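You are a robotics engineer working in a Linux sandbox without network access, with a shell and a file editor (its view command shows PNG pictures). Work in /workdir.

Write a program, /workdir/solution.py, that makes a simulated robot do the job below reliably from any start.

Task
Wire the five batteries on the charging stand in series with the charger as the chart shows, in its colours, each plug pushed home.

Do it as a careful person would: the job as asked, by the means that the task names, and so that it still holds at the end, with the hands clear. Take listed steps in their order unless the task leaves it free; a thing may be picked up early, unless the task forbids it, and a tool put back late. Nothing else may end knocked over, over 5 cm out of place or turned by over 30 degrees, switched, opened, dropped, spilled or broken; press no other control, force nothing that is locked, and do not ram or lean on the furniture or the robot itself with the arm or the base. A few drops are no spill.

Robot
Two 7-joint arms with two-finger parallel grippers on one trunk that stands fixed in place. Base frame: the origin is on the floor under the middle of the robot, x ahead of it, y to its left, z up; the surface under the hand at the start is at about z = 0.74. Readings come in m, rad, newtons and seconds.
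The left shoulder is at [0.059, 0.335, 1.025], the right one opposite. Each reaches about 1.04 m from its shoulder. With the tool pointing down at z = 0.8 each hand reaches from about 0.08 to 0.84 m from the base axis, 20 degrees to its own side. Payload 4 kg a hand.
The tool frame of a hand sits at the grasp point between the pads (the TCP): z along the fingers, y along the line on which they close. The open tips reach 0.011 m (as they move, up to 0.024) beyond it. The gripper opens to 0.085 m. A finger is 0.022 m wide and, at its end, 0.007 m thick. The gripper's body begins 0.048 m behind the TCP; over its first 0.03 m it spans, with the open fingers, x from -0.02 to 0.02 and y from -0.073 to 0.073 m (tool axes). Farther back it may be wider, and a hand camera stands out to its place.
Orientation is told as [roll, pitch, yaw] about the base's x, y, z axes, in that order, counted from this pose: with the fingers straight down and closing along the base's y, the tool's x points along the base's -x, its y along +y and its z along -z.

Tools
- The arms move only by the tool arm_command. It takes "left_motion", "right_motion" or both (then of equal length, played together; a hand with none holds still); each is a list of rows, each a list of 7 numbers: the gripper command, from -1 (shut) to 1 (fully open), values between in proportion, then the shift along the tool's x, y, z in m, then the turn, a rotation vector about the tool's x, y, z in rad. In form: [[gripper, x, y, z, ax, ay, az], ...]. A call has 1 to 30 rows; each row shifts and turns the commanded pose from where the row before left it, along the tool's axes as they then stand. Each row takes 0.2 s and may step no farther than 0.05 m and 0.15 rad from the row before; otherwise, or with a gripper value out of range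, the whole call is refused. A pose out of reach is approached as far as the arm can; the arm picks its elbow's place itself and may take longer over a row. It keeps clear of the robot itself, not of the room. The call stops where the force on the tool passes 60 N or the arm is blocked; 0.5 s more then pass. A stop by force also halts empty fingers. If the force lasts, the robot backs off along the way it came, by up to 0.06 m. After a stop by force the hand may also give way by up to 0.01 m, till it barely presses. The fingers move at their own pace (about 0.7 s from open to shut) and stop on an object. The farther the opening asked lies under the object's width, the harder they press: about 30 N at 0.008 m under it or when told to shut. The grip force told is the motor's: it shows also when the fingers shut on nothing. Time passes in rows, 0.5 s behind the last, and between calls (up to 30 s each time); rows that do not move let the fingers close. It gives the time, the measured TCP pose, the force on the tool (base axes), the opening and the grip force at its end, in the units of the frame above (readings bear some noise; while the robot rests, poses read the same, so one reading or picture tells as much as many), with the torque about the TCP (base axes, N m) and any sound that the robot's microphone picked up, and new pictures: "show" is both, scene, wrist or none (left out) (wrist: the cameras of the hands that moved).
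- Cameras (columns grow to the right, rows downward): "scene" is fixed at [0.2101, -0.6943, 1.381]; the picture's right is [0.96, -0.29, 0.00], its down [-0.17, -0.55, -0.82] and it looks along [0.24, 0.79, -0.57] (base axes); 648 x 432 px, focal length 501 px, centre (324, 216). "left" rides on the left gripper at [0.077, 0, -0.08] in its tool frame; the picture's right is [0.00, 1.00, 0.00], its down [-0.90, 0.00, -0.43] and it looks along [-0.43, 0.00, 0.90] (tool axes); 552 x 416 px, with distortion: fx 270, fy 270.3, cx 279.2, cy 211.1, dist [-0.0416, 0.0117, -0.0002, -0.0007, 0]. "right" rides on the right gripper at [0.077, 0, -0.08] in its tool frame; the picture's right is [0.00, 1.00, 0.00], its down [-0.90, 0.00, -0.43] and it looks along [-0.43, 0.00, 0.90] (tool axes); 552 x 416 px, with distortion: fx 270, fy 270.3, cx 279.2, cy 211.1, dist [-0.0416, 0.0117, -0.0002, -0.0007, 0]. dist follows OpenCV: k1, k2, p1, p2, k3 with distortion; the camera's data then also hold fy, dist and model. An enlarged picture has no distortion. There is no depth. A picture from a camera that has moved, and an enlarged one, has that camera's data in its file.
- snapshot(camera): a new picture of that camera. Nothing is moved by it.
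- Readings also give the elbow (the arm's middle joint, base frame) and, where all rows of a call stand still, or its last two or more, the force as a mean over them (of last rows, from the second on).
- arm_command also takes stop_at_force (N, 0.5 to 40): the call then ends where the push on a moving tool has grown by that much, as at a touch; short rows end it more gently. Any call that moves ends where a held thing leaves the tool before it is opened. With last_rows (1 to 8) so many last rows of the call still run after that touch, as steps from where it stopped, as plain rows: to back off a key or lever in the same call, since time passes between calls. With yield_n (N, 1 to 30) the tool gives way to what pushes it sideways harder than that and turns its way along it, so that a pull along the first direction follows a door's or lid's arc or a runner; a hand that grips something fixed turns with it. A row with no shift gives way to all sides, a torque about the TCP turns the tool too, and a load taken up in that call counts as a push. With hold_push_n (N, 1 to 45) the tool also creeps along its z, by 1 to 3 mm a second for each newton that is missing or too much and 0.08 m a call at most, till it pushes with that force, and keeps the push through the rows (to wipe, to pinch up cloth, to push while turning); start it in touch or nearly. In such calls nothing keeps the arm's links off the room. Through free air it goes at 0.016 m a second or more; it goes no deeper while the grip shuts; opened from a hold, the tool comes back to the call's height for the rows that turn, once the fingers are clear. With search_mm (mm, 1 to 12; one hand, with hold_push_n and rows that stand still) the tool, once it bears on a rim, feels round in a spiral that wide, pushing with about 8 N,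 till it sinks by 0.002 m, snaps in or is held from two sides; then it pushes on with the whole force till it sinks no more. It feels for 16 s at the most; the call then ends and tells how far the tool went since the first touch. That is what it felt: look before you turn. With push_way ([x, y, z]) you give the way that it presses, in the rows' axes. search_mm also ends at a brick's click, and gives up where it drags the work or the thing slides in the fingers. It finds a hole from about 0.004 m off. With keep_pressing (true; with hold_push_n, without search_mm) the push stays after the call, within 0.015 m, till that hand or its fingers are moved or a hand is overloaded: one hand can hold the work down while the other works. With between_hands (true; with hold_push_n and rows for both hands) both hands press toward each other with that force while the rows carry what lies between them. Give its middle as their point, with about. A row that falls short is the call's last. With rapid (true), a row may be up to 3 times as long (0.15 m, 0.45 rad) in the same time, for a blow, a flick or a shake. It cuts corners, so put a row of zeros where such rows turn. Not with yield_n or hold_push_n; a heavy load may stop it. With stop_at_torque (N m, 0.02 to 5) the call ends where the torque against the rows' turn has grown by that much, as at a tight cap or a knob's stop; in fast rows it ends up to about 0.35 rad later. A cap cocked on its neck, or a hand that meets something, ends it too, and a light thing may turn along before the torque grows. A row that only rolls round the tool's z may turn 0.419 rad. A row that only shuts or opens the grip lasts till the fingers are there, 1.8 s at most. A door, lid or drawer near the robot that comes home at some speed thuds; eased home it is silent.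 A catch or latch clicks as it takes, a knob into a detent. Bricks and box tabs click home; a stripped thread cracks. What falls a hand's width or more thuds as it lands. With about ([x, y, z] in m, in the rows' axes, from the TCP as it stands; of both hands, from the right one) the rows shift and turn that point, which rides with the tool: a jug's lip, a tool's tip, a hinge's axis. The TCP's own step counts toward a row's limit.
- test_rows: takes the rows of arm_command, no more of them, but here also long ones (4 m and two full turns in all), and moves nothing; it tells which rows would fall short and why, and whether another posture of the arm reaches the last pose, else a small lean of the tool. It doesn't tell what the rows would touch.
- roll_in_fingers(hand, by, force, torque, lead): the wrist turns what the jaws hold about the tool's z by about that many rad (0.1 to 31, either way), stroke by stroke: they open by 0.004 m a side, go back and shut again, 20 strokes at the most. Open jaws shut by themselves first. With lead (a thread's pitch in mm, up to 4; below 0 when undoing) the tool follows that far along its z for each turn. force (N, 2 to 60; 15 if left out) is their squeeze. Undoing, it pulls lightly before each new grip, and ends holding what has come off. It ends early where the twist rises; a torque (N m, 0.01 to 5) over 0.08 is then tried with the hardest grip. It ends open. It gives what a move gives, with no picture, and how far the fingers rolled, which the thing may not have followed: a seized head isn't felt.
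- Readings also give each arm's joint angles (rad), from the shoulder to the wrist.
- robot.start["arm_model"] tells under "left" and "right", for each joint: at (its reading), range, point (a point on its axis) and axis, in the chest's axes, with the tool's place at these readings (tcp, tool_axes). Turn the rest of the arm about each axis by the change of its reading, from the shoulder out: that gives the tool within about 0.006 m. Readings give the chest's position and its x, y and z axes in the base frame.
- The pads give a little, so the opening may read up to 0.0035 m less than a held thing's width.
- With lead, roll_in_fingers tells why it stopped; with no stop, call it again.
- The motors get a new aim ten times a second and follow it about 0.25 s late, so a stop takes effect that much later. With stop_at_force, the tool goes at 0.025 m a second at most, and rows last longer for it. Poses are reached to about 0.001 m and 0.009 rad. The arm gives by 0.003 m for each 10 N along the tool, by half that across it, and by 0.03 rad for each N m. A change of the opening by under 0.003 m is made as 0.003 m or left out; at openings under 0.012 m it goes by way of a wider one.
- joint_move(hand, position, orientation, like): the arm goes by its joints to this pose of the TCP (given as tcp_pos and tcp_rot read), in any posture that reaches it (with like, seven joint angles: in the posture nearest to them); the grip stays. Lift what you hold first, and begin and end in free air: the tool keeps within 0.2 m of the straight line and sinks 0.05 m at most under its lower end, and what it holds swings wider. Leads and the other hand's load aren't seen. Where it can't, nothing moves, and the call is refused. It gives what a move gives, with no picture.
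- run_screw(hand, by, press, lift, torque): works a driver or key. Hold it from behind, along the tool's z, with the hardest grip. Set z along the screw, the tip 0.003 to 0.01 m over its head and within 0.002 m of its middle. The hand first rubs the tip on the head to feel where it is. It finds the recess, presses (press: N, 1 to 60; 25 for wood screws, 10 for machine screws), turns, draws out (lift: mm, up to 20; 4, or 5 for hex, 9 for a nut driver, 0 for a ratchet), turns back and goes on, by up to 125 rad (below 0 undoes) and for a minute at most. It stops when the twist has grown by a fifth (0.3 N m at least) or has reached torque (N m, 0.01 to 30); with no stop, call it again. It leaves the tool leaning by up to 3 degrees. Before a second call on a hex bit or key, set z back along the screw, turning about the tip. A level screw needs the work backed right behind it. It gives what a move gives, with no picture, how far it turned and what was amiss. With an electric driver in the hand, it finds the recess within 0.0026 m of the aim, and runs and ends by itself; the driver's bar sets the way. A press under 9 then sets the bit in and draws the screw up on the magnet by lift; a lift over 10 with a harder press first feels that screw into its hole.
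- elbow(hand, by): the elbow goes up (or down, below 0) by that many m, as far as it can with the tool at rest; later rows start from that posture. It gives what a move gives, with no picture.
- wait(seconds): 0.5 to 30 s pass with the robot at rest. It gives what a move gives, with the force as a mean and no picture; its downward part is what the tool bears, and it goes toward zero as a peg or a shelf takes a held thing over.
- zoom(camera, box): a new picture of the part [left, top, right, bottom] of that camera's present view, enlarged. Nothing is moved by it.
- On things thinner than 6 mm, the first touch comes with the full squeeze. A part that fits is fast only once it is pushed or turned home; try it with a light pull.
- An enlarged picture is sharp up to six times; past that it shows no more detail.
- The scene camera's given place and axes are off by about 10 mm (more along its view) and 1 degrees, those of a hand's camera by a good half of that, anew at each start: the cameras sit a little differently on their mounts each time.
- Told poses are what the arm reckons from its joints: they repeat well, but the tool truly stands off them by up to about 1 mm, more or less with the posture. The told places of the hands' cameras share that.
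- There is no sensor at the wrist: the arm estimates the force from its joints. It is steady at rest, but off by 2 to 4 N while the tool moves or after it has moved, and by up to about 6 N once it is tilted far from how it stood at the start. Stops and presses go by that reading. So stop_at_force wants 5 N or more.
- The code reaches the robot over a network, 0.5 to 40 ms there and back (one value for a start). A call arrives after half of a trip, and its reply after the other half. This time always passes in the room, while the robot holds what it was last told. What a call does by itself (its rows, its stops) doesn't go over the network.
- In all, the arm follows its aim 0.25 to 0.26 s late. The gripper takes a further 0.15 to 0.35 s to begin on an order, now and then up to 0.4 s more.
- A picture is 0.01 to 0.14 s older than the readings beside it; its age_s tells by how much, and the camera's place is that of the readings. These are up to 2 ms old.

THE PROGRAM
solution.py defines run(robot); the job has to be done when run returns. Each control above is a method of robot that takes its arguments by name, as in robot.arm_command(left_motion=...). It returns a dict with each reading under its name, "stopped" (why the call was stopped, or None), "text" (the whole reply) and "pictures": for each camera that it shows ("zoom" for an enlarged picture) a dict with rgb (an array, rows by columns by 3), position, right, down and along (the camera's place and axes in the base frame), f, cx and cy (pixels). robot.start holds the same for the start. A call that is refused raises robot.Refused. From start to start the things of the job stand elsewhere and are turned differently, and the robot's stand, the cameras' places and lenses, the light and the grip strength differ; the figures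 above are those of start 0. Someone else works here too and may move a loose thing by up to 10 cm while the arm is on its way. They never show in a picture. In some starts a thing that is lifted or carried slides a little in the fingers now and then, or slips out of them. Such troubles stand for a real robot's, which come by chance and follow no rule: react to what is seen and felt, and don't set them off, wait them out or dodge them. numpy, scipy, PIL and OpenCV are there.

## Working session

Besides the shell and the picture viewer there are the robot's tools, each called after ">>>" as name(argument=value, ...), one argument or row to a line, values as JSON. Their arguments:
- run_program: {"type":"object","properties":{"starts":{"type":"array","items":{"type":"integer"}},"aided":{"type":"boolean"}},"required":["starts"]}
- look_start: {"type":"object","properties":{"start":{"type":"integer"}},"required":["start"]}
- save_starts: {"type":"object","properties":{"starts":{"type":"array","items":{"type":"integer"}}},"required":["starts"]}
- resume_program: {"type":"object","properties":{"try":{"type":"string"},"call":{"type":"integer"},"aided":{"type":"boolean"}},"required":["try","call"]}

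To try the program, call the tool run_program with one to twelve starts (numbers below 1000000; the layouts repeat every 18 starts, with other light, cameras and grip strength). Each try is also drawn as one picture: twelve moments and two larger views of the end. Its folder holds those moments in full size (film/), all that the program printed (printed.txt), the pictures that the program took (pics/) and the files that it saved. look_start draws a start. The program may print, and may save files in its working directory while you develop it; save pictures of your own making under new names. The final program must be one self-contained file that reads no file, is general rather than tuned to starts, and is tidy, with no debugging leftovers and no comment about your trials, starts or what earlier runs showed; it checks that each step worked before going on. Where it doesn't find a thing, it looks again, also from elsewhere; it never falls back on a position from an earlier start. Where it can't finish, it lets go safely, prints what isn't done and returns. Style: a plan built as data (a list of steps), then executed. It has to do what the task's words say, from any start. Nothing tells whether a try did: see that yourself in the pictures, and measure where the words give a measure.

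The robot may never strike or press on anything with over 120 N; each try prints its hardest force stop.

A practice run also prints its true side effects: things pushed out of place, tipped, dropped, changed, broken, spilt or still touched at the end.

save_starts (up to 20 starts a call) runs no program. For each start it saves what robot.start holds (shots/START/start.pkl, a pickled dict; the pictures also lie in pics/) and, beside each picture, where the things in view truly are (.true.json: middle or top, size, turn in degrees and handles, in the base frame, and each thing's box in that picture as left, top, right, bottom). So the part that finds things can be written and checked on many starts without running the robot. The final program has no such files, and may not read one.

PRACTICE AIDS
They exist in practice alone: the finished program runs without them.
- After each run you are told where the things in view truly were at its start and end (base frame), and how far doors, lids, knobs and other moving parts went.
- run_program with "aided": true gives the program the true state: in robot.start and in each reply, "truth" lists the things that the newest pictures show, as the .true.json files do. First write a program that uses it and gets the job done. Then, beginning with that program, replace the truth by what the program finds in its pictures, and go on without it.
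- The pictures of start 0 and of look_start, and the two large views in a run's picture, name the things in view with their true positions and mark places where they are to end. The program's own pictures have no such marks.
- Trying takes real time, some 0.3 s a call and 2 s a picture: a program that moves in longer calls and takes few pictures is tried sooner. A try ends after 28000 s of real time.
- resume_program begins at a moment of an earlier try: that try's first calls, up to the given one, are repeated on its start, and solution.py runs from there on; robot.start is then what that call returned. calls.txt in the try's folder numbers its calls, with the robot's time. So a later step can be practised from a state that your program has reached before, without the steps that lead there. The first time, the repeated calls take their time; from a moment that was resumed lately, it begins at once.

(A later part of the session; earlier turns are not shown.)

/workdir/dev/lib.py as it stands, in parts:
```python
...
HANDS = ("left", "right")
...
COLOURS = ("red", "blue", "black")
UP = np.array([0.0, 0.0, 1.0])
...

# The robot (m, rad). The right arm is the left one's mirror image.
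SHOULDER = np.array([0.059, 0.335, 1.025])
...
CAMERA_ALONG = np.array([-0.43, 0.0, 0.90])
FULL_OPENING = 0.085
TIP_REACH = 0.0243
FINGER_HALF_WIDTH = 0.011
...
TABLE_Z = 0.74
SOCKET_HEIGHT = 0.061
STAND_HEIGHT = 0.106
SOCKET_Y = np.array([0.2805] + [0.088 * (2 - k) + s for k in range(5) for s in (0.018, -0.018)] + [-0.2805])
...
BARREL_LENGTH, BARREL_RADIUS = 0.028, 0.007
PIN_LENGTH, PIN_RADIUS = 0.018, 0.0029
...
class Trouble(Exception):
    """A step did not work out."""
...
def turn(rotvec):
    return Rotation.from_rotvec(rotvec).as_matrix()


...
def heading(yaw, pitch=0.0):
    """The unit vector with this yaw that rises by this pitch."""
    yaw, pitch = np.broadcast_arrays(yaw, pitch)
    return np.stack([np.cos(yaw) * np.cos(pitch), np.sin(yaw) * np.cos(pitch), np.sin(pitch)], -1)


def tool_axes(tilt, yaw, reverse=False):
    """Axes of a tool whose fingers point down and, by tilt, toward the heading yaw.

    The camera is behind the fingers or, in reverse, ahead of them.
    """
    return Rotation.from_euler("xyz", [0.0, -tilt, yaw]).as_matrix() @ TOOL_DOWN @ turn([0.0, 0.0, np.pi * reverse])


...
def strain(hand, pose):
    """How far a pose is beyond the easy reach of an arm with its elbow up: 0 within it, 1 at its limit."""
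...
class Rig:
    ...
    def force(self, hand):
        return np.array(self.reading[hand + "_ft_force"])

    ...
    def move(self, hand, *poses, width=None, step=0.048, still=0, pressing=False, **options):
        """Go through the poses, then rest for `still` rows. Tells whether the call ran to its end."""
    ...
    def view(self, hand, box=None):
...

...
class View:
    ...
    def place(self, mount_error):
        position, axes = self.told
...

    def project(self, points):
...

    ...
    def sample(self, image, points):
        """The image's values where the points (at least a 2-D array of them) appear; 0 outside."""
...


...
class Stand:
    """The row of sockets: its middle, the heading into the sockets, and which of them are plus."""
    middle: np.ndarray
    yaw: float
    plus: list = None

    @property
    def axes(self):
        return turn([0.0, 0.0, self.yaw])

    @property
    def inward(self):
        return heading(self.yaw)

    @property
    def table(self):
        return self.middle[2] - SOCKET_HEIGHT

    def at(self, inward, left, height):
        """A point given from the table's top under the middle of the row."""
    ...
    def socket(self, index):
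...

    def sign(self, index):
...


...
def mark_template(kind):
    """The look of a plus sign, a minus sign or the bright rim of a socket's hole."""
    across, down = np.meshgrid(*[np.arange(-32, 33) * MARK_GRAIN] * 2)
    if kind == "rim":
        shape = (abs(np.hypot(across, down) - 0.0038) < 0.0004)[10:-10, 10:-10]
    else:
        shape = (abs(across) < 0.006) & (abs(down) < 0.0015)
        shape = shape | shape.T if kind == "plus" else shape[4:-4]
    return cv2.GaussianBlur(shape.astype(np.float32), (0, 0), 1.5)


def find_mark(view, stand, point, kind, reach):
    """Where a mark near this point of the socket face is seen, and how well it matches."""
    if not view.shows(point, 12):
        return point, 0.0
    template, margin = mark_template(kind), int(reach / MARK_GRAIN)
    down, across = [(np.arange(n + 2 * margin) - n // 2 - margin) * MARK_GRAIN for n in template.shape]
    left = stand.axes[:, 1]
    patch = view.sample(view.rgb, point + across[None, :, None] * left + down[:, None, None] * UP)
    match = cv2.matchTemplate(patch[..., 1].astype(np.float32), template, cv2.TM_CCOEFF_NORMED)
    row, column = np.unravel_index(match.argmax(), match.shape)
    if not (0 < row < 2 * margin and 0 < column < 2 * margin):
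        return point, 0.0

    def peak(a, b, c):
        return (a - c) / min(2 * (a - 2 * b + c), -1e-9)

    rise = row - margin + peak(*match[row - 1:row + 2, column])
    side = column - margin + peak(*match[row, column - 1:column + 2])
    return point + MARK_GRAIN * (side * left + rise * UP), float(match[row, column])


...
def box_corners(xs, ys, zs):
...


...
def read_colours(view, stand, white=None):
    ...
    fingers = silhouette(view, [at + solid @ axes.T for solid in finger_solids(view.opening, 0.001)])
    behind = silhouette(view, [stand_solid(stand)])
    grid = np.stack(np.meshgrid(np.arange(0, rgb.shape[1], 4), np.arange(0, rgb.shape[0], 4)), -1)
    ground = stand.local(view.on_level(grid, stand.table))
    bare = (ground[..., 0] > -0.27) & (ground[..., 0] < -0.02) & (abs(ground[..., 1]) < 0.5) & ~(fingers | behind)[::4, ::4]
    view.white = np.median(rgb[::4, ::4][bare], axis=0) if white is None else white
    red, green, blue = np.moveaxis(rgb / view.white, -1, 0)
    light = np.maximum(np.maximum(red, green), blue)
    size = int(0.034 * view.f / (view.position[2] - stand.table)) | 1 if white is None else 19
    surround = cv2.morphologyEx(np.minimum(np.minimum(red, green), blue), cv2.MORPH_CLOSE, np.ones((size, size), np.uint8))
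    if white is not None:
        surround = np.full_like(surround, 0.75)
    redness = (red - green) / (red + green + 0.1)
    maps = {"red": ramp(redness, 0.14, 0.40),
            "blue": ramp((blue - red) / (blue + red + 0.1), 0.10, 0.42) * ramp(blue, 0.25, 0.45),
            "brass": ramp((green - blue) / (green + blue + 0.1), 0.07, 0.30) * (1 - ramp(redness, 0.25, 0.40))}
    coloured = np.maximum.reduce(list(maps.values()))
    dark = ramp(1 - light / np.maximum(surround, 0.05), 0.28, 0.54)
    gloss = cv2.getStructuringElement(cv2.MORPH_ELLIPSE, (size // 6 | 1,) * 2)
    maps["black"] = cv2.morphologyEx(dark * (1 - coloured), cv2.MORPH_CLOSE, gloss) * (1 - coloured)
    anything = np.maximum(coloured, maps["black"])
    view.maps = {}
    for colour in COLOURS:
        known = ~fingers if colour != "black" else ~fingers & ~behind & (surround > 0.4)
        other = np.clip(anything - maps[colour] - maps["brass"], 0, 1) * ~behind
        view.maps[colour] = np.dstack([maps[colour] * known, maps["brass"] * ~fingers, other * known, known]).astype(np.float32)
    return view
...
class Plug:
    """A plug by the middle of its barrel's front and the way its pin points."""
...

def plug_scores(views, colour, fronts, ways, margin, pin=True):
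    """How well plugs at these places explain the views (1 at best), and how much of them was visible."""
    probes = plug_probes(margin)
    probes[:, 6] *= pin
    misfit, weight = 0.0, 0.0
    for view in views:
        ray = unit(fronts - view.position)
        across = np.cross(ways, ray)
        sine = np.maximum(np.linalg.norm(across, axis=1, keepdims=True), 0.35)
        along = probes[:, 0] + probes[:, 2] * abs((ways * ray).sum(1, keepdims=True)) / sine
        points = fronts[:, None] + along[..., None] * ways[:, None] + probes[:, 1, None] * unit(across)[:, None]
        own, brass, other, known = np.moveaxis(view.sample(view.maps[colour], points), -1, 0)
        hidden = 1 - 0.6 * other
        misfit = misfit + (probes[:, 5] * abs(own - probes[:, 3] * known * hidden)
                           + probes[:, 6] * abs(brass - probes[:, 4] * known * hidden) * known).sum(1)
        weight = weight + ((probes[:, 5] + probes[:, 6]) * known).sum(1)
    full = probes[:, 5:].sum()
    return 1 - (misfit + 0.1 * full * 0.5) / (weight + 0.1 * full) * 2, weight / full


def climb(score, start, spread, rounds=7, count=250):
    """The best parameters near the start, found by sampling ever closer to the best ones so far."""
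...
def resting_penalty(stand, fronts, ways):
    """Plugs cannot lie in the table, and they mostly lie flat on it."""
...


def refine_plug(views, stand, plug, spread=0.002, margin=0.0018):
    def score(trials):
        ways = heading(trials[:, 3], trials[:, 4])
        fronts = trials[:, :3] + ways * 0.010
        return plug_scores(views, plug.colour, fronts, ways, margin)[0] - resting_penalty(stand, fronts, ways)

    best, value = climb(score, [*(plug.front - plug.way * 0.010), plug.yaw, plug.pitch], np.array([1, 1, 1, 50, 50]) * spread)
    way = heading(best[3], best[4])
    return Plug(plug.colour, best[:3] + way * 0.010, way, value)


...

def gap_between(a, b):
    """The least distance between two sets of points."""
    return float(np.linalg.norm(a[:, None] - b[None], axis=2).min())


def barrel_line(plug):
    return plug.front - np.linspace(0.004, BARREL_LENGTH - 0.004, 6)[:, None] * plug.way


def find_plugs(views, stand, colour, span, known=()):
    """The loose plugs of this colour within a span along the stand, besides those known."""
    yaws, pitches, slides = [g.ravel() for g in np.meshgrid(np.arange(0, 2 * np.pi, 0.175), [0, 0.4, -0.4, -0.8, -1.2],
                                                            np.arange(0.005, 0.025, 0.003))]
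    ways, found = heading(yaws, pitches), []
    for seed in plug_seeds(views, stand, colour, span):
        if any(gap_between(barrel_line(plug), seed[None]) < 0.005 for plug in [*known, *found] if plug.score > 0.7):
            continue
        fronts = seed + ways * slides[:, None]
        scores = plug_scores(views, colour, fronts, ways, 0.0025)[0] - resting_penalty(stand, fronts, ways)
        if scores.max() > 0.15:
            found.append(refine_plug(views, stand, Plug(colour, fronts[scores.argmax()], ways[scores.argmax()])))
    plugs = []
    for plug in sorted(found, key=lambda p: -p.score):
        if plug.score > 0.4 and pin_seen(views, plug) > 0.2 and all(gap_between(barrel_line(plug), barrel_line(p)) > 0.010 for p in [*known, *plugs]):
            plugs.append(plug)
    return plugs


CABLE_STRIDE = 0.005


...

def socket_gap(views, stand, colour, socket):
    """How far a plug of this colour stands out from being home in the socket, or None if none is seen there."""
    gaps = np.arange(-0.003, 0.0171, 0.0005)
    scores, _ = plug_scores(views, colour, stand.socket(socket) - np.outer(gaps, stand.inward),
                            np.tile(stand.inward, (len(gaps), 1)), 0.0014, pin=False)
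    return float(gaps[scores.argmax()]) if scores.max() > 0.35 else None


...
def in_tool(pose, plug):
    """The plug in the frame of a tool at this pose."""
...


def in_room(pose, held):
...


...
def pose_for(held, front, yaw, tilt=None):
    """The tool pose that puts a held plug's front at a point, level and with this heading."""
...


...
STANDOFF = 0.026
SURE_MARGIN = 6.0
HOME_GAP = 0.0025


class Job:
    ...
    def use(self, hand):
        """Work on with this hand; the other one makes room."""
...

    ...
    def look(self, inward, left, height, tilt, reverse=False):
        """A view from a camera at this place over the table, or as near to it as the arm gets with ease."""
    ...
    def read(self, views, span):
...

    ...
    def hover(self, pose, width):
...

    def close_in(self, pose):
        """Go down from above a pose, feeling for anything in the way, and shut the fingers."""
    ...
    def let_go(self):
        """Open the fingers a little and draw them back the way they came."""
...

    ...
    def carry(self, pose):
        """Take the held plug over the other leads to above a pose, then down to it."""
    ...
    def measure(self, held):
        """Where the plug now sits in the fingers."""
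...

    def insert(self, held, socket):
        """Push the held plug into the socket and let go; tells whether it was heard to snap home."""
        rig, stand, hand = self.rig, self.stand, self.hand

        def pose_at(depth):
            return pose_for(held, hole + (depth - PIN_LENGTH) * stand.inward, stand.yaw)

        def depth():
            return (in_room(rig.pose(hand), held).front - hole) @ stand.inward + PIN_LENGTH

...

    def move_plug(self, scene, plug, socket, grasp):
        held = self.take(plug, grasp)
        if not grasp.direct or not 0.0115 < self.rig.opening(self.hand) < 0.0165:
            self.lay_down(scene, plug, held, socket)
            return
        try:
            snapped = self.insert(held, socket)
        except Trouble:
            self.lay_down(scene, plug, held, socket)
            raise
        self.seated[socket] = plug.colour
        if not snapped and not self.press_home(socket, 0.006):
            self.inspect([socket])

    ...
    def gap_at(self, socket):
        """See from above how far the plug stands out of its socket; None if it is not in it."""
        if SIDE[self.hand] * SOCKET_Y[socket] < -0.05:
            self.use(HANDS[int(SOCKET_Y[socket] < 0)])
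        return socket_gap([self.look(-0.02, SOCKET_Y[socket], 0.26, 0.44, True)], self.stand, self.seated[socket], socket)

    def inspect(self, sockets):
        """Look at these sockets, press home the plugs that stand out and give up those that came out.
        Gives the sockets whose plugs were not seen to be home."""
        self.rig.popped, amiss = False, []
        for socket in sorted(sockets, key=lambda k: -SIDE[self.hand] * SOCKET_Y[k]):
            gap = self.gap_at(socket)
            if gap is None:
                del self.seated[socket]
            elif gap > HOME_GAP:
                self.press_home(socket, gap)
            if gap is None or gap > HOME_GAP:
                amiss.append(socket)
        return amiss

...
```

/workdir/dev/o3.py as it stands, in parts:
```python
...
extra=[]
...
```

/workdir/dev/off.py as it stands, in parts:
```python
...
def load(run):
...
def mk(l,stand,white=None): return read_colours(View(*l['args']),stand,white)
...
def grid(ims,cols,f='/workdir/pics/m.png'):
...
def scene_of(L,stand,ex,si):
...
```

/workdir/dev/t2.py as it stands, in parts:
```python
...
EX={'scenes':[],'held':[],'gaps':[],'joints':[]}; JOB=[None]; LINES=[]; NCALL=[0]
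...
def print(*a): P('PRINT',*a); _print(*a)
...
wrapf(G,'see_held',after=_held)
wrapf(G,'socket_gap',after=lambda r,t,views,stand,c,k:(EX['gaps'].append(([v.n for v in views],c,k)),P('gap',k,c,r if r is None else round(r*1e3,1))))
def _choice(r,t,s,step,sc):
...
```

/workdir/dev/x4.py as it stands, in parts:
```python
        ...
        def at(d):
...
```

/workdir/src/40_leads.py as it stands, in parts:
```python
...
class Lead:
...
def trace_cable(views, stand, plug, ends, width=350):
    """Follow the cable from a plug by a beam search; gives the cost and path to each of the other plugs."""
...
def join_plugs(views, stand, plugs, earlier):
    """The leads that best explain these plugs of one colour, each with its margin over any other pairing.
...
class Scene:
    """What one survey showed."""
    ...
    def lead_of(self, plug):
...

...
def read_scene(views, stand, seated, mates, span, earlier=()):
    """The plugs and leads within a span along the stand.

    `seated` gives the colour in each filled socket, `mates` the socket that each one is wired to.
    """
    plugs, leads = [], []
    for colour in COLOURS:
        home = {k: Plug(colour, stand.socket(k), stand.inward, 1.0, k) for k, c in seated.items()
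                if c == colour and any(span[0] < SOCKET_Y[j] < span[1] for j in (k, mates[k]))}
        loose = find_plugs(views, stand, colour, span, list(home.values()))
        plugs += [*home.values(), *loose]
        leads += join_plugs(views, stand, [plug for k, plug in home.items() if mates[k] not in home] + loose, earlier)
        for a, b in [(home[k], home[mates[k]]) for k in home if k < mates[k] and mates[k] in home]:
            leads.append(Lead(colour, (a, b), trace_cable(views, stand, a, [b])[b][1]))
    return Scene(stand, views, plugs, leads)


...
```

View /workdir/pics/m.png

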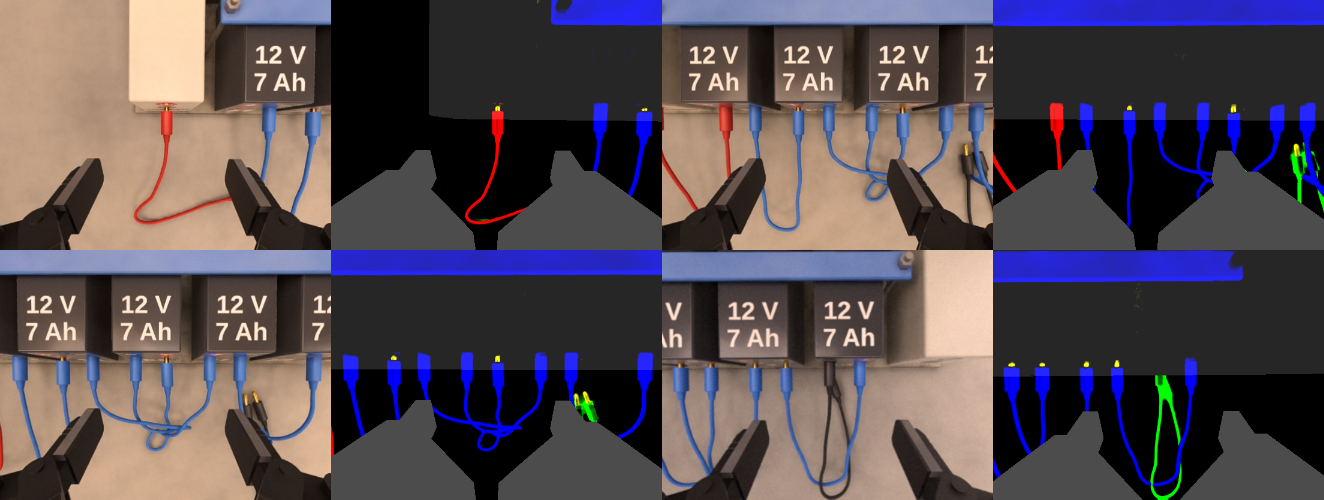

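```bash
cd /workdir && python3 - <<'E'
import re
def sub(f,a,b,n=1):
    s=open(f).read(); assert s.count(a)>=1,(f,a); open(f,'w').write(s.replace(a,b) if n==0 else s.replace(a,b,n))
H,R,S,Ld,G,J=['src/%s.py'%n for n in('10_head','20_rig','30_stand','40_leads','50_grasp','60_job')]
sub(H,'SOCKET_HEIGHT = 0.061','SOCKET_HEIGHT = 0.0618')
sub(H,'FULL_OPENING = 0.085','ARM_STIFFNESS = 2000.0\nFULL_OPENING = 0.085')
sub(H,'# The robot (m, rad).','# The robot (m, rad, N).')
sub(S,'''    """The look of a plus sign, a minus sign or the bright rim of a socket's hole."""''','''    """The look of a plus or a minus sign."""''')
sub(S,'''    if kind == "rim":
        shape = (abs(np.hypot(across, down) - 0.0038) < 0.0004)[10:-10, 10:-10]
    else:
        shape = (abs(across) < 0.006) & (abs(down) < 0.0015)
        shape = shape | shape.T if kind == "plus" else shape[4:-4]
''','''    shape = (abs(across) < 0.006) & (abs(down) < 0.0015)
    shape = shape | shape.T if kind == "plus" else shape[4:-4]
''')
sub(S,'''    @property
    def table(self):''','''    @property
    def left(self):
        return self.axes[:, 1]

    @property
    def table(self):''')
sub(S,'''    left = stand.axes[:, 1]
    patch = view.sample(view.rgb, point + across[None, :, None] * left +''','''    patch = view.sample(view.rgb, point + across[None, :, None] * stand.left +''')
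sub(S,'(side * left + rise * UP)','(side * stand.left + rise * UP)')
# perception
sub(Ld,'''    size = int(0.034 * view.f / (view.position[2] - stand.table)) | 1 if white is None else 19
    surround = cv2.morphologyEx(np.minimum(np.minimum(red, green), blue), cv2.MORPH_CLOSE, np.ones((size, size), np.uint8))
    if white is not None:
        surround = np.full_like(surround, 0.75)
''','''    if white is None:
        size = int(0.06 * view.f / (view.position[2] - stand.table)) | 1
        surround = cv2.morphologyEx(np.minimum(np.minimum(red, green), blue), cv2.MORPH_CLOSE, np.ones((size, size), np.uint8))
    else:
        size, surround = 33, np.full_like(light, 0.75)
''')
sub(Ld,'(size // 6 | 1,) * 2','(size // 11 | 1,) * 2')
sub(Ld,'def plug_scores(views, colour, fronts, ways, margin, pin=True):','def plug_scores(views, colour, fronts, ways, margin):')
sub(Ld,'''    probes[:, 6] *= pin
''','')
sub(Ld,'''(1 at best), and how much of them was visible."""''','''(1 at best)."""''')
sub(Ld,'''    full = probes[:, 5:].sum()
    return 1 - (misfit + 0.1 * full * 0.5) / (weight + 0.1 * full) * 2, weight / full''','''    prior = 0.1 * probes[:, 5:].sum()
    return 1 - (2 * misfit + prior) / (weight + prior)''')
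for f in (Ld,G,J):
    s=open(f).read(); s=re.sub(r'(plug_scores\([^\n]*?\))\[0\]',r'\1',s); open(f,'w').write(s)
s=open(Ld).read()
a=s.index('def refine_plug'); b=s.index('def gap_between')
s=s[:a]+'''def refine_plug(views, stand, plug):
    """The plug's best fit near this place. One that is nearly level on the table is taken to lie flat."""
    def score(trials):
        ways = heading(trials[:, 3], trials[:, 4])
        fronts = trials[:, :3] + ways * BARREL_LENGTH / 2
        return plug_scores(views, plug.colour, fronts, ways, 0.0018) - resting_penalty(stand, fronts, ways)

    best, value = climb(score, [*plug.middle, plug.yaw, plug.pitch], [0.002, 0.002, 0.002, 0.1, 0.1])
    flat = -0.075 < best[4] < 0.06 and best[2] < stand.table + BARREL_RADIUS + 0.002
    way = heading(best[3], 0.0 if flat else best[4] + 0.02)
    return Plug(plug.colour, best[:3] + way * BARREL_LENGTH / 2, way, value)


def plug_seeds(views, stand, colour, span):
    """Places where the views agree on a patch of this colour as thick as a barrel, and those with a brass pin."""
    grain = 0.002
    inward, left = np.meshgrid(np.arange(-0.37, -0.002, grain), np.arange(span[0], span[1], grain), indexing="ij")
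    plane = stand.at(0, 0, 0) + np.stack([inward, left, 0 * left], -1) @ stand.axes.T
    heights = np.r_[np.arange(0.007, 0.03, 0.005), np.arange(0.034, 0.10, 0.007)]
    disc = cv2.getStructuringElement(cv2.MORPH_ELLIPSE, (7, 7)).astype(np.float32)
    barrels, pins = [], []
    for height in heights:
        own, brass, other, known = np.moveaxis(np.array([view.sample(view.maps[colour], plane + height * UP) for view in views]), -1, 0)
        hidden = np.clip(1.3 * other + own, 0, 0.85)
        agreed = np.minimum((np.maximum(own, hidden) + 1 - known).min(0), np.sort(own, axis=0)[-2])
        barrels.append(cv2.filter2D(agreed, -1, disc / disc.sum()) - height)
        near = cv2.dilate(np.sort(own, axis=0)[-2], np.ones((15, 15), np.uint8))
        pins.append(cv2.blur(np.sort(brass, axis=0)[-2], (3, 3)) * near - height)

    def peaks(volume, least, count):
        found = np.argwhere((volume == ndimage.maximum_filter(volume, (5, 7, 7))) & (volume > least))
        return [plane[i, j] + heights[k] * UP for k, i, j in sorted(found, key=lambda p: -volume[tuple(p)])[:count]]

    return peaks(np.array(barrels), 0.5, 30), peaks(np.array(pins), 0.2, 12)


def pin_seen(views, plug):
    """How much of the plug's pin shows as brass, or may be hidden by another lead."""
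    points = (plug.front + np.linspace(0.007, PIN_LENGTH - 0.002, 6)[:, None] * plug.way)[None]
    own, brass, other, known = np.array([view.sample(view.maps[plug.colour], points)[0] for view in views]).T
    signs = brass + 0.25 * (other + own * (plug.colour != "black"))
    return float((signs.sum() + 0.5) / (np.maximum(known, brass).sum() + 2))


'''+s[b:]
a=s.index('def find_plugs'); b=s.index('CABLE_STRIDE =')
s=s[:a]+'''def find_plugs(views, stand, colour, span, known=()):
    """The loose plugs of this colour within a span along the stand, besides those known."""
    yaws, pitches, shares = box_corners(np.arange(0, 2 * np.pi, 0.175), [0, 0.4, -0.4, -0.8, -1.2], np.linspace(0, 1, 7)).T
    ways, found = heading(yaws, pitches), []
    barrels, pins = plug_seeds(views, stand, colour, span)
    for seed, slides in [(seed, 0.005 + 0.018 * shares) for seed in barrels] + [(seed, -0.004 - 0.011 * shares) for seed in pins]:
        if any(gap_between(plug_line(plug, PIN_LENGTH), seed[None]) < 0.005 for plug in [*known, *found] if plug.score > 0.7):
            continue
        fronts = seed + ways * slides[:, None]
        scores = plug_scores(views, colour, fronts, ways, 0.0025) - resting_penalty(stand, fronts, ways)
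        if scores.max() > 0.15:
            found.append(refine_plug(views, stand, Plug(colour, fronts[scores.argmax()], ways[scores.argmax()])))
    plugs = []
    for plug in sorted(found, key=lambda p: -p.score):
        apart = all(gap_between(plug_line(plug), plug_line(other)) > 0.010 for other in [*known, *plugs])
        if plug.score > 0.4 and pin_seen(views, plug) > 0.2 and apart:
            plugs.append(plug)
    return plugs


'''+s[b:]
a=s.index('def barrel_line'); b=s.index('def find_plugs')
s=s[:a]+'''def plug_line(plug, ahead=-0.003):
    """Points on the plug's axis, from near the barrel's back to this far ahead of its front."""
    return plug.front + np.arange(0.004 - BARREL_LENGTH, ahead, 0.004)[:, None] * plug.way


'''+s[b:]
a=s.index('def socket_gap')
s=s[:a]+'''def socket_gap(view, stand, colour, socket):
    """How much of a plug's pin shows before the socket, seen from above: 0 if it is home, None if there is no plug."""
    out, across = np.arange(0.0, 0.054, 0.0005), np.arange(-0.004, 0.0041, 0.001)
    points = stand.socket(socket) - out[:, None, None] * stand.inward + across[:, None] * stand.left
    own, brass, other, known = np.moveaxis(view.sample(view.maps[colour], points), -1, 0)
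    bare = out[(brass.max(1) > 0.5) & (out < PIN_LENGTH)]
    gap = float(bare.max()) + 0.001 if len(bare) > 2 else 0.0
    body = (out > gap + 0.004) & (out < gap + BARREL_LENGTH + 0.006)
    return gap if (own + 0.5 * other)[body].sum(0).max() >= 0.5 * known[body].sum(0).max() else None


'''
open(Ld,'w').write(s)
# job
s=open(J).read()
a=s.index('    def insert(self'); b=s.index('    def move_plug')
s=s[:a]+'''    def depth(self, held, hole):
        """How deep the held plug's pin is in the hole."""
        return (in_room(self.rig.pose(self.hand), held).front - hole) @ self.stand.inward + PIN_LENGTH

    def push(self, held, hole, force, idle):
        """Push the held plug on with this force, over the reading when idle, and give way to any from the side.
        Where it sticks, lean it this way and that. Lets go, and tells whether it was heard to snap home."""
        rig, stand, hand = self.rig, self.stand, self.hand
        straight, leans = rig.aim[hand][1], list(LEANS)
        while leans and "snap" not in rig.heard and self.depth(held, hole) < PIN_LENGTH + 0.003:
            (at, axes), before = rig.aim[hand], self.depth(held, hole)
            pivot, missing = hole + at - rig.pose(hand)[0], rig.force(hand) - idle + force * stand.inward
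            leant = turn(leans[0][0] * UP + (leans[0][1] - SAG * force) * stand.left) @ straight
            shift = np.clip(missing / ARM_STIFFNESS, -0.004, 0.004)
            rig.move(hand, (pivot + leant @ axes.T @ (at - pivot) + shift, leant), pressing=True)
            if self.depth(held, hole) - before < 0.0004 and missing @ stand.inward < 6 or np.linalg.norm(at - rig.pose(hand)[0]) > 0.03:
                leans.pop(0)
        snapped = "snap" in rig.heard
        rig.move(hand, rig.pose(hand), step=0.008, pressing=True)
        self.let_go()
        return snapped

    def insert(self, held, socket):
        """Put the held plug into the socket and let go; tells whether it was heard to snap home."""
        rig, stand, hand, hole = self.rig, self.stand, self.hand, self.stand.socket(socket)

        def pose_at(depth):
            return pose_for(held, hole + (depth - PIN_LENGTH) * stand.inward, stand.yaw)

        self.carry(pose_at(-STANDOFF))
        held = self.measure(held)
        rig.move(hand, pose_at(-0.003), step=0.012, still=1)
        idle = rig.force(hand)
        rig.move(hand, pose_at(0.017), step=0.003, stop_at_force=11, pressing=True)
        if self.depth(held, hole) < 0.008:
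            rig.move(hand, still=2, hold_push_n=12, search_mm=5, push_way=held.way.tolist(), pressing=True)
            rig.aim[hand] = rig.pose(hand)
        if self.depth(held, hole) < 0.004:
            rig.move(hand, pose_at(-STANDOFF), step=0.012)
            raise Trouble("the pin did not find the hole")
        return self.push(held, hole, float(np.clip(0.72 * rig.reading[hand + "_grasp_force"], 19, 23)), idle)

    def press_home(self, socket, gap):
        """Push a plug that stands out of its socket by the back of its barrel; tells whether it snapped home."""
        rig, stand, hole = self.rig, self.stand, self.stand.socket(socket)
        axes, front = tool_axes(0.1, stand.yaw), hole - (gap + 0.002) * stand.inward
        pose = front - (BARREL_LENGTH + FINGER_HALF_WIDTH) * stand.inward - 0.016 * axes[:, 2], axes
        hand = self.use(min(HANDS, key=lambda hand: strain(hand, pose) + 0.3 * (hand != self.hand)))
        self.hover(pose, 0.02)
        self.close_in(pose)
        return self.push(in_tool(pose, Plug(self.seated[socket], front, stand.inward)), hole, 27.0, rig.force(hand))

'''+s[b:]
s=s.replace('''HOME_GAP = 0.0025
''','''SAG = 0.0007    # rad for each newton, by which the hand tips forward as it pushes
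LEANS = [(0.0, 0.0)] * 2 + [(radius * np.sin(angle), radius * np.cos(angle)) for radius, count in [(0.025, 6), (0.05, 10), (0.078, 14)]
                            for angle in np.arange(count) * 2 * np.pi / count]
''')
s=s.replace('''        if not snapped and not self.press_home(socket, 0.006):
            self.inspect([socket])''','''        if not snapped:
            self.inspect([socket])''')
s=s.replace('socket_gap([self.look(-0.02, SOCKET_Y[socket], 0.26, 0.44, True)], self.stand','socket_gap(self.look(-0.02, SOCKET_Y[socket], 0.26, 0.44, True), self.stand')
s=s.replace('elif gap > HOME_GAP:','elif gap > 0:').replace('if gap is None or gap > HOME_GAP:','if gap != 0:')
open(J,'w').write(s)
sub('dev/t2.py',"lambda r,t,views,stand,c,k:(EX['gaps'].append(([v.n for v in views],c,k))","lambda r,t,v,stand,c,k:(EX['gaps'].append(([v.n],c,k))")
E
cat > dev/o9.py <<'E'
exec(open('dev/off.py').read())
for run in sys.argv[1:]:
    L,stand,ex=load(run); out=[]
    for ns,c,s in ex['gaps'][:40]:
        v=mk(L[ns[0]],stand); g=socket_gap(v,stand,c,s); out.append('%d:%s'%(s,g if g is None else round(g*1e3,1)))
    print(run,' '.join(out))
E
python3 dev/o9.py 011_start0 011_start1 011_start2 011_start3
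for a in "011_start3 10" "011_start2 23" "011_start1 10" "011_start2 24"; do python3 dev/o3.py $a; done
```

```text
011_start0 0:0.0 1:0.0 2:0.0 3:0.0 4:0.0 5:0.0 6:0.0 7:0.0 8:0.0 9:0.0 10:0.0 11:0.0
011_start1 8:3.0 1:4.5 0:0.0 1:4.0 2:0.0 3:0.0 4:0.0 5:0.0 6:0.0 7:0.0 8:3.0 9:0.0 10:0.0 11:0.0 11:0.0 10:0.0 9:0.0 8:3.0 7:0.0 6:0.0 5:0.0 4:0.0 3:0.0 2:0.0 1:4.0 0:0.0 0:0.0 1:4.5 2:0.0 3:0.0 4:0.0 5:0.0 6:0.0 7:0.0 8:2.5 9:0.0 10:0.0 11:0.0
011_start2 6:6.5 3:5.0 0:6.5 0:0.0 1:0.0 2:0.0 3:5.0 4:0.0 5:0.0 6:7.5 7:0.0 8:0.0 10:0.0 1:0.0 2:0.0 3:5.0 5:0.0 7:0.0 8:0.0 10:0.0 10:0.0 8:0.0 7:0.0 5:0.0 3:5.0 2:0.0
011_start3 6:0.0 5:2.0 7:5.0 8:5.5 0:0.0 1:0.0 2:0.0 3:0.0 4:0.0 5:2.0 6:2.5 7:5.5 8:5.5 9:0.0 10:0.0 0:0.0 1:0.0 2:0.0 3:0.0 4:0.0 5:0.0 6:2.0 7:5.0 8:5.5 9:0.0 10:0.0 0:0.0 1:0.0 2:0.0 3:0.0 4:0.0 5:0.0 6:0.0 7:5.0 8:5.5 9:0.0 10:0.0
4.025586366653442
black [ 0.5661 -0.1219  0.7454] 20 0 0.78 (9, 99, 0.065)
4.213578224182129
blue [ 0.5219 -0.2495  0.747 ] 7 0 0.5 None
black [ 0.5269 -0.266   0.7464] 19 0 0.59 (None, 74, 0.015)
black [ 0.5234 -0.2493  0.7472] 8 -4 0.48 (None, 74, 0.01)
4.273812532424927
blue [ 0.4494 -0.1957  0.7472] 0 0 0.55 (None, 11, 0.0)
blue [ 0.4532 -0.2216  0.7473] 5 0 0.5 (None, 11, 0.0)
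black [ 0.4503 -0.1958  0.7466] 0 0 0.72 (None, 22, 0.0)
black [ 0.4536 -0.2212  0.7473] 6 0 0.69 (None, 22, 0.0)
black [ 0.4488 -0.2135  0.7811] 3 -2 0.42 None
9.675668716430664
red [0.4654 0.0606 0.7471] 20 0 0.67 (None, 81, 0.0)
red [0.4669 0.0473 0.7473] 30 0 0.63 (None, 81, 0.02)
blue [ 0.5194 -0.265   0.7471] -29 -46 0.47 None
blue [ 0.5035 -0.2572  0.7472] 25 -42 0.44 None
black [ 0.5261 -0.2668  0.7466] 18 0 0.61 (None, 76, 0.015)
black [ 0.5223 -0.2493  0.7468] 7 0 0.52 (None, 76, 0.01)
black [0.4648 0.0603 0.7472] 21 0 0.46 (None, 49, 0.005)
black [0.4659 0.0469 0.747 ] 31 0 0.43 (None, 49, 0.02)
```

```bash
cd /workdir && python3 - <<'E'
def sub(f,a,b):
    s=open(f).read(); assert s.count(a)==1,(f,a,s.count(a)); open(f,'w').write(s.replace(a,b))
Ld='src/40_leads.py'
sub(Ld,'''def pin_seen(views, plug):
    """How much of the plug's pin shows as brass, or may be hidden by another lead."""
    points = (plug.front + np.linspace(0.007, PIN_LENGTH - 0.002, 6)[:, None] * plug.way)[None]
    own, brass, other, known = np.array([view.sample(view.maps[plug.colour], points)[0] for view in views]).T
    signs = brass + 0.25 * (other + own * (plug.colour != "black"))
    return float((signs.sum() + 0.5) / (np.maximum(known, brass).sum() + 2))
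''','''def plausible(views, plug):
    """Whether the barrel shows its colour, and the pin shows as brass or may be hidden by another lead."""
    def along(start, end):
        points = plug.front + np.linspace(start, end, 6)[None, :, None] * plug.way
        return np.array([view.sample(view.maps[plug.colour], points)[0] for view in views]).T

    own, _, _, known = along(0.003 - BARREL_LENGTH, -0.003)
    barrel = own.sum() / max(known.sum(), 1)
    own, brass, other, known = along(0.007, PIN_LENGTH - 0.002)
    pin = ((brass + 0.25 * (other + own * (plug.colour != "black"))).sum() + 0.5) / (np.maximum(known, brass).sum() + 2)
    return plug.score > 0.4 and barrel > 0.4 and pin > 0.2
''')
sub(Ld,'plug.score > 0.4 and pin_seen(views, plug) > 0.2 and apart','apart and plausible(views, plug)')
sub(Ld,'''    plugs, leads = [], []
    for colour in COLOURS:
        home = {k: Plug(colour, stand.socket(k), stand.inward, 1.0, k) for k, c in seated.items()
                if c == colour and any(span[0] < SOCKET_Y[j] < span[1] for j in (k, mates[k]))}
        loose = find_plugs(views, stand, colour, span, list(home.values()))
        plugs += [*home.values(), *loose]
        leads += join_plugs(views, stand, [plug for k, plug in home.items() if mates[k] not in home] + loose, earlier)
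        for a, b in [(home[k], home[mates[k]]) for k in home if k < mates[k] and mates[k] in home]:
            leads.append(Lead(colour, (a, b), trace_cable(views, stand, a, [b])[b][1]))
    return Scene(stand, views, plugs, leads)''','''    home = {k: Plug(colour, stand.socket(k), stand.inward, 1.0, k) for k, colour in seated.items()
            if any(span[0] < SOCKET_Y[j] < span[1] for j in (k, mates[k]))}
    plugs, leads = list(home.values()), []
    found = [plug for colour in COLOURS for plug in find_plugs(views, stand, colour, span, plugs)]
    for plug in sorted(found, key=lambda plug: -plug.score):
        if all(gap_between(plug_line(plug), plug_line(other)) > 0.010 for other in plugs):
            plugs.append(plug)
    unjoined = [plug for plug in plugs if mates.get(plug.socket) not in home]
    for colour in COLOURS:
        leads += join_plugs(views, stand, [plug for plug in unjoined if plug.colour == colour], earlier)
    for a, b in [(home[k], home[mates[k]]) for k in home if k < mates[k] and mates[k] in home]:
        leads.append(Lead(a.colour, (a, b), trace_cable(views, stand, a, [b])[b][1]))
    return Scene(stand, views, plugs, leads)''')
sub(Ld,'''    plugs = []
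    for plug in sorted(found, key=lambda p: -p.score):
        apart = all(gap_between(plug_line(plug), plug_line(other)) > 0.010 for other in [*known, *plugs])
        if apart and plausible(views, plug):
            plugs.append(plug)
    return plugs
''','''    return [plug for plug in found if plausible(views, plug)]
''')
sub(Ld,'''span, known=()):
    """The loose plugs of this colour within a span along the stand, besides those known."""''','''span, known):
    """What may be loose plugs of this colour within a span along the stand, besides those known."""''')
E
python3 - <<'E'
exec(open('/workdir/dev/off.py').read())
for run in ['011_start1','011_start2','011_start3']:
    L,stand,ex=load(run); out=[]
    for ns,c,s in ex['gaps'][:27]:
        v=mk(L[ns[0]],stand)
        o,across=np.arange(-0.002,0.018,0.0005),np.arange(-0.004,0.0041,0.001)
        b=v.sample(v.maps[c],stand.socket(s)-o[:,None,None]*stand.inward+across[:,None]*stand.left)[...,1]
        out.append('%d:%.2f/%.1f'%(s,b.max(),b.max(1).sum()/2))
    print(run,' '.join(out))
E
for a in "011_start3 10" "011_start2 23" "011_start1 10" "011_start2 24"; do python3 dev/o3.py $a; done
```

```text
011_start1 8:1.00/4.2 1:1.00/5.3 0:0.00/0.0 1:1.00/4.7 2:0.00/0.0 3:0.00/0.0 4:0.00/0.0 5:0.00/0.0 6:0.00/0.0 7:0.00/0.0 8:1.00/4.0 9:0.00/0.0 10:0.00/0.0 11:0.00/0.0 11:0.00/0.0 10:0.00/0.0 9:0.00/0.0 8:1.00/4.0 7:0.00/0.0 6:0.00/0.0 5:0.00/0.0 4:0.00/0.0 3:0.00/0.0 2:0.00/0.0 1:1.00/4.9 0:0.00/0.0 0:0.00/0.0
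011_start2 6:1.00/6.2 3:1.00/4.4 0:1.00/5.7 0:0.00/0.0 1:0.00/0.0 2:0.00/0.0 3:1.00/4.3 4:0.00/0.0 5:0.00/0.0 6:1.00/7.3 7:0.00/0.0 8:0.00/0.0 10:0.00/0.0 1:0.00/0.0 2:0.00/0.0 3:1.00/4.7 5:0.00/0.0 7:0.00/0.0 8:0.00/0.0 10:0.00/0.0 10:0.00/0.0 8:0.00/0.0 7:0.00/0.0 5:0.00/0.0 3:1.00/4.5 2:0.00/0.0
011_start3 6:1.00/3.2 5:1.00/3.4 7:1.00/5.1 8:1.00/6.2 0:0.00/0.0 1:0.00/0.0 2:0.00/0.0 3:0.00/0.0 4:0.00/0.0 5:1.00/3.3 6:1.00/3.8 7:1.00/5.2 8:1.00/6.6 9:0.00/0.0 10:0.00/0.0 0:0.00/0.0 1:0.00/0.0 2:0.00/0.0 3:0.00/0.0 4:0.00/0.0 5:1.00/3.1 6:1.00/3.6 7:1.00/5.6 8:1.00/6.3 9:0.00/0.0 10:0.00/0.0 0:0.00/0.0
4.092127084732056
black [ 0.5661 -0.1219  0.7454] 20 0 0.78 (9, 99, 0.065)
3.7989935874938965
black [ 0.5269 -0.266   0.7464] 19 0 0.59 None
blue [ 0.5219 -0.2495  0.747 ] 7 0 0.5 None
5.022454023361206
black [ 0.4503 -0.1958  0.7466] 0 0 0.72 (None, 22, 0.0)
black [ 0.4536 -0.2212  0.7473] 6 0 0.69 (None, 22, 0.0)
black [ 0.4488 -0.2135  0.7811] 3 -2 0.42 None
9.604429960250854
red [0.4654 0.0606 0.7471] 20 0 0.67 (None, 81, 0.0)
red [0.4669 0.0473 0.7473] 30 0 0.63 (None, 81, 0.02)
black [ 0.5261 -0.2668  0.7466] 18 0 0.61 (None, 76, 0.015)
black [ 0.5223 -0.2493  0.7468] 7 0 0.52 (None, 76, 0.01)
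```

```bash
cd /workdir && python3 - <<'E'
def sub(f,a,b):
    s=open(f).read(); assert s.count(a)==1,(f,a,s.count(a)); open(f,'w').write(s.replace(a,b))
Ld='src/40_leads.py'
sub(Ld,'''def plausible(views, plug):
    """Whether the barrel shows its colour, and the pin shows as brass or may be hidden by another lead."""''','''def credit(views, plug):
    """How far the plug can be believed: 0 unless its barrel shows its colour and its pin is brass or hidden."""''')
sub(Ld,'return plug.score > 0.4 and barrel > 0.4 and pin > 0.2','return plug.score + barrel if plug.score > 0.4 and barrel > 0.35 and pin > 0.2 else 0.0')
sub(Ld,'if plausible(views, plug)]','if credit(views, plug)]')
sub(Ld,'for plug in sorted(found, key=lambda plug: -plug.score):\n        if all(gap','for plug in sorted(found, key=lambda plug: -credit(views, plug)):\n        if all(gap')
sub(Ld,'np.arange(0.0, 0.054, 0.0005), np.arange','np.arange(-0.004, 0.054, 0.0005), np.arange')
sub(Ld,'''    bare = out[(brass.max(1) > 0.5) & (out < PIN_LENGTH)]
    gap = float(bare.max()) + 0.001 if len(bare) > 2 else 0.0
''','''    bare = 0.0005 * float(brass.max(1)[out < PIN_LENGTH].sum())
    gap = bare if bare > 0.001 else 0.0
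''')
E
cat > dev/o10.py <<'E'
exec(open('/workdir/dev/off.py').read())
# re-read scenes of a run: RUN first last
run=sys.argv[1]; L,stand,ex=load(run)
f=lambda p:'%s(%.3f,%.3f,%.3f y%d p%d s%.2f)'%(p.colour[:3],*p.front,np.degrees(p.yaw),np.degrees(p.pitch),p.score) if p.socket is None else '@%d'%p.socket
for si in eval(sys.argv[2]):
    t=time.time(); r=scene_of(L,stand,ex,si)
    print(si,'%.0fs'%(time.time()-t),' | '.join(f(l.plugs[0])+'-'+f(l.plugs[1])+' m%.0f'%l.margin for l in r.leads if any(p.socket is None for p in l.plugs)),'LONE',[f(p) for p in r.plugs if not r.lead_of(p)])
E
python3 dev/o10.py 011_start2 "range(0,26)" > /tmp/a.txt & python3 dev/o9.py 011_start3; wait; python3 - <<'E'
import re
for l in open('/tmp/a.txt'):
    print(re.sub(r'\((\S+?),(\S+?),(\S+?) y\S+ p\S+ (s\S+?)\)',r'(\1,\2 \4)',l).replace('0.','.').strip()[:300])
E
```

```text
011_start3 6:4.5 5:4.4 7:5.1 8:6.2 0:0.0 1:0.0 2:0.0 3:0.0 4:0.0 5:4.5 6:4.7 7:5.2 8:7.4 9:0.0 10:0.0 0:0.0 1:0.0 2:0.0 3:0.0 4:0.0 5:4.6 6:4.8 7:5.6 8:6.3 9:0.0 10:0.0 0:0.0 1:0.0 2:0.0 3:0.0 4:0.0 5:4.7 6:4.5 7:5.2 8:6.1 9:0.0 10:0.0
0 14s red(.474,.016 s.88)-red(.463,.057 s.87) m88 | blu(.469,-.057 s.88)-blu(.451,-.027 s.80) m43 | blu(.534,-.150 s.87)-blu(.523,-.190 s.85) m43 | blu(.496,.108 s.86)-blu(.517,.145 s.84) m43 | blu(.466,-.405 s.73)-blu(.458,-.439 s.70) m43 | bla(.521,-.251 s.82)-bla(.523,-.297 s.80) m88 LONE []
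1 6s red(.463,.057 s.89)-red(.474,.016 s.89) m107 | blu(.497,.108 s.89)-blu(.516,.145 s.88) m24 | blu(.524,-.190 s.88)-blu(.535,-.150 s.85) m63 | blu(.470,-.057 s.87)-blu(.451,-.027 s.81) m62 | bla(.521,-.251 s.81)-bla(.524,-.297 s.76) m105 LONE ['blu(.479,.092 s.55)', 'blu(.489,.099 s.49)']
2 6s red(.463,.056 s.92)-red(.474,.016 s.90) m107 | @6-blu(.560,-.182 s.73) m13 | blu(.517,.145 s.88)-blu(.497,.108 s.88) m36 | blu(.524,-.190 s.82)-blu(.531,-.177 s.49) m13 | bla(.521,-.251 s.81)-bla(.524,-.297 s.78) m105 LONE ['blu(.492,.099 s.51)']
3 6s red(.463,.057 s.87)-red(.473,.017 s.85) m108 | @6-blu(.460,-.138 s.57) m0 | blu(.516,.146 s.84)-blu(.496,.109 s.84) m57 | blu(.529,-.071 s.79)-blu(.480,-.100 s.74) m0 | blu(.465,-.405 s.73)-blu(.458,-.440 s.68) m58 | bla(.521,-.250 s.79)-bla(.523,-.297 s.77) m108 LONE []
4 10s red(.463,.057 s.90)-red(.473,.016 s.89) m108 | @6-blu(.460,-.138 s.61) m0 | blu(.517,.146 s.88)-blu(.497,.109 s.88) m59 | blu(.529,-.071 s.83)-blu(.480,-.100 s.80) m0 | blu(.466,-.405 s.78)-blu(.457,-.440 s.69) m62 | bla(.520,-.251 s.81)-bla(.522,-.297 s.79) m108 LONE []
5 7s red(.463,.057 s.86)-red(.473,.017 s.68) m105 | blu(.517,.146 s.85)-blu(.497,.109 s.85) m54 | blu(.445,-.163 s.77)-blu(.541,-.078 s.75) m27 | blu(.466,-.405 s.74)-blu(.458,-.440 s.68) m59 | bla(.521,-.251 s.80)-bla(.523,-.297 s.77) m108 LONE []
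6 6s red(.463,.058 s.86)-red(.474,.017 s.85) m107 | @5-blu(.543,-.079 s.71) m50 | blu(.497,.110 s.84)-blu(.517,.146 s.84) m56 | blu(.465,-.404 s.73)-blu(.458,-.440 s.68) m59 | bla(.521,-.250 s.79)-bla(.523,-.297 s.75) m108 LONE []
7 6s red(.463,.057 s.86)-red(.474,.017 s.85) m108 | @5-blu(.540,-.084 s.73) m44 | blu(.517,.146 s.84)-blu(.497,.109 s.83) m57 | blu(.466,-.405 s.74)-blu(.456,-.435 s.60) m55 | bla(.521,-.250 s.80)-bla(.523,-.297 s.79) m108 LONE []
8 6s red(.463,.058 s.86)-red(.474,.017 s.83) m107 | @5-blu(.529,-.075 s.66) m46 | blu(.517,.146 s.83)-blu(.497,.109 s.83) m56 | blu(.466,-.405 s.73)-blu(.458,-.440 s.67) m58 | bla(.521,-.251 s.77)-bla(.523,-.297 s.73) m108 LONE []
9 15s red(.473,.016 s.88)-red(.463,.057 s.87) m108 | @5-blu(.529,-.075 s.65) m41 | blu(.517,.145 s.86)-blu(.496,.108 s.85) m63 | blu(.466,-.405 s.72)-blu(.458,-.439 s.68) m62 | bla(.521,-.251 s.80)-bla(.523,-.297 s.78) m108 LONE []
10 10s red(.474,.016 s.91)-red(.463,.056 s.90) m107 | @5-blu(.529,-.076 s.70) m48 | blu(.496,.108 s.86)-blu(.516,.145 s.85) m35 | blu(.467,-.406 s.83)-blu(.459,-.441 s.76) m54 | bla(.521,-.251 s.82)-bla(.523,-.297 s.82) m108 LONE ['blu(.491,.092 s.51)']
11 9s red(.463,.058 s.86)-red(.474,.017 s.85) m107 | @5-blu(.530,-.075 s.67) m48 | blu(.517,.146 s.84)-blu(.497,.109 s.83) m57 | blu(.466,-.405 s.73)-blu(.457,-.438 s.67) m58 | bla(.521,-.250 s.77)-bla(.523,-.297 s.77) m108 LONE []
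12 15s red(.463,.057 s.87)-red(.474,.016 s.87) m108 | @5-blu(.530,-.075 s.66) m37 | blu(.517,.145 s.86)-blu(.497,.108 s.84) m63 | blu(.466,-.405 s.74)-blu(.458,-.439 s.68) m62 | bla(.521,-.251 s.79)-bla(.523,-.297 s.79) m108 LONE []
13 8s red(.463,.056 s.89)-red(.474,.016 s.89) m108 | @5-blu(.530,-.076 s.68) m45 | blu(.496,.108 s.88)-blu(.516,.145 s.86) m35 | bla(.521,-.251 s.84)-bla(.523,-.297 s.81) m108 LONE ['blu(.467,-.406 s.83)', 'blu(.492,.096 s.53)']
14 9s red(.463,.057 s.91)-red(.473,.016 s.90) m106 | @5-blu(.529,-.076 s.67) m45 | blu(.497,.108 s.86)-blu(.517,.145 s.84) m37 | blu(.459,-.441 s.85)-blu(.466,-.405 s.85) m51 | bla(.521,-.251 s.81)-bla(.523,-.297 s.80) m107 LONE ['blu(.483,.086 s.47)']
15 9s red(.463,.056 s.91)-red(.473,.016 s.90) m106 | @5-blu(.530,-.076 s.68) m46 | blu(.466,-.406 s.86)-blu(.459,-.441 s.86) m52 | blu(.496,.108 s.86)-blu(.516,.145 s.85) m36 | bla(.521,-.251 s.83)-bla(.523,-.297 s.80) m107 LONE ['blu(.484,.087 s.50)']
16 17s red(.463,.057 s.88)-red(.474,.016 s.88) m107 | @5-blu(.530,-.076 s.67) m41 | blu(.516,.145 s.86)-blu(.496,.108 s.86) m62 | blu(.466,-.405 s.71)-blu(.458,-.439 s.67) m62 | bla(.521,-.251 s.80)-bla(.523,-.297 s.79) m108 LONE []
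17 9s red(.459,.071 s.77)-red(.459,.056 s.76) m16 | @5-blu(.565,.027 s.81) m52 | blu(.497,.110 s.84)-blu(.517,.146 s.84) m56 | blu(.466,-.405 s.73)-blu(.458,-.440 s.69) m59 | bla(.521,-.251 s.79)-bla(.523,-.297 s.74) m108 LONE ['red(.457,.051 s.55)']
18 6s red(.459,.070 s.77)-red(.459,.055 s.74) m108 | blu(.498,.109 s.88)-blu(.517,.145 s.87) m63 LONE []
19 7s red(.467,.046 s.72)-red(.466,.060 s.70) m85 | @3-blu(.521,.143 s.85) m58 LONE ['blu(.580,-.044 s.42)']
20 5s blu(.466,-.404 s.70)-blu(.458,-.439 s.68) m62 | bla(.521,-.251 s.81)-bla(.523,-.297 s.79) m108 LONE []
21 7s @8-blu(.487,-.277 s.74) m26 | bla(.528,-.267 s.61)-bla(.522,-.251 s.53) m76 LONE ['blu(.545,-.217 s.59)']
22 9s red(.466,.047 s.68)-red(.466,.062 s.59) m77 | @8-blu(.356,-.326 s.78) m34 | bla(.522,-.251 s.61)-bla(.527,-.266 s.56) m74 LONE ['blu(.537,-.130 s.59)']
23 5s  LONE ['bla(.527,-.266 s.59)', 'blu(.522,-.250 s.50)']
24 12s red(.465,.061 s.67)-red(.467,.047 s.63) m81 LONE ['bla(.526,-.267 s.61)', 'blu(.516,-.257 s.47)', 'blu(.503,-.257 s.44)']
25 5s bla(.526,-.266 s.59)-bla(.523,-.249 s.54) m76 LONE ['blu(.500,-.272 s.45)', 'blu(.515,-.258 s.43)']
```

```bash
cd /workdir && python3 - <<'E'
def sub(f,a,b):
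    s=open(f).read(); assert s.count(a)==1,(f,a,s.count(a)); open(f,'w').write(s.replace(a,b))
Ld='src/40_leads.py'
s=open(Ld).read()
a=s.index('    plugs, leads = list(home.values()), []'); b=s.index('    for a, b in [(home[k]')
s=s[:a]+'''    loose, leads = [], []
    for colour in COLOURS:
        found = find_plugs(views, stand, colour, span, list(home.values()))
        loose += found
        leads += join_plugs(views, stand, [plug for k, plug in home.items() if plug.colour == colour and mates[k] not in home] + found, earlier)
    plugs = apart(sorted(loose, key=lambda plug: -credit(views, plug) - any(plug in lead.plugs for lead in leads))) + list(home.values())
    leads = [lead for lead in leads if all(plug in plugs for plug in lead.plugs)]
'''+s[b:]
s=s.replace('''    return [plug for plug in found if credit(views, plug)]
''','''    return apart(sorted((plug for plug in found if credit(views, plug)), key=lambda plug: -plug.score), known)
''')
s=s.replace('''def find_plugs(''','''def apart(plugs, known=()):
    """The plugs without those that take up the room of a known or an earlier one."""
    kept = []
    for plug in plugs:
        if all(gap_between(plug_line(plug), plug_line(other)) > 0.010 for other in [*known, *kept]):
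            kept.append(plug)
    return kept


def find_plugs(''')
s=s.replace('"""What may be loose plugs of this colour','"""The loose plugs of this colour')
open(Ld,'w').write(s)
E
python3 dev/o10.py 011_start2 "range(23,25)" & python3 - <<'E'
exec(open('/workdir/dev/off.py').read())
L,stand,ex=load('011_start2'); ims=[]
for si in (1,2,3,5,6,7,8,16,17):
    v=mk(L[ex['scenes'][si]['views'][1]],stand); u,w=v.project(stand.at(-.09,0,0)).astype(int)
    im=cv2.resize(v.rgb[max(w-100,0):w+90,max(u-130,0):u+130],None,fx=2,fy=2,interpolation=cv2.INTER_CUBIC); cv2.putText(im,str(si),(4,20),0,.7,(0,0,0),2); ims.append(im)
grid(ims,3)
E
wait
```

```text
23 7s bla(0.527,-0.266,0.746 y19 p0 s0.59)-bla(0.523,-0.249,0.747 y7 p-3 s0.48) m74 LONE []
24 15s red(0.465,0.061,0.747 y19 p0 s0.67)-red(0.467,0.047,0.747 y30 p0 s0.63) m81 | bla(0.526,-0.267,0.747 y17 p0 s0.61)-bla(0.522,-0.249,0.747 y6 p0 s0.52) m76 LONE []
```

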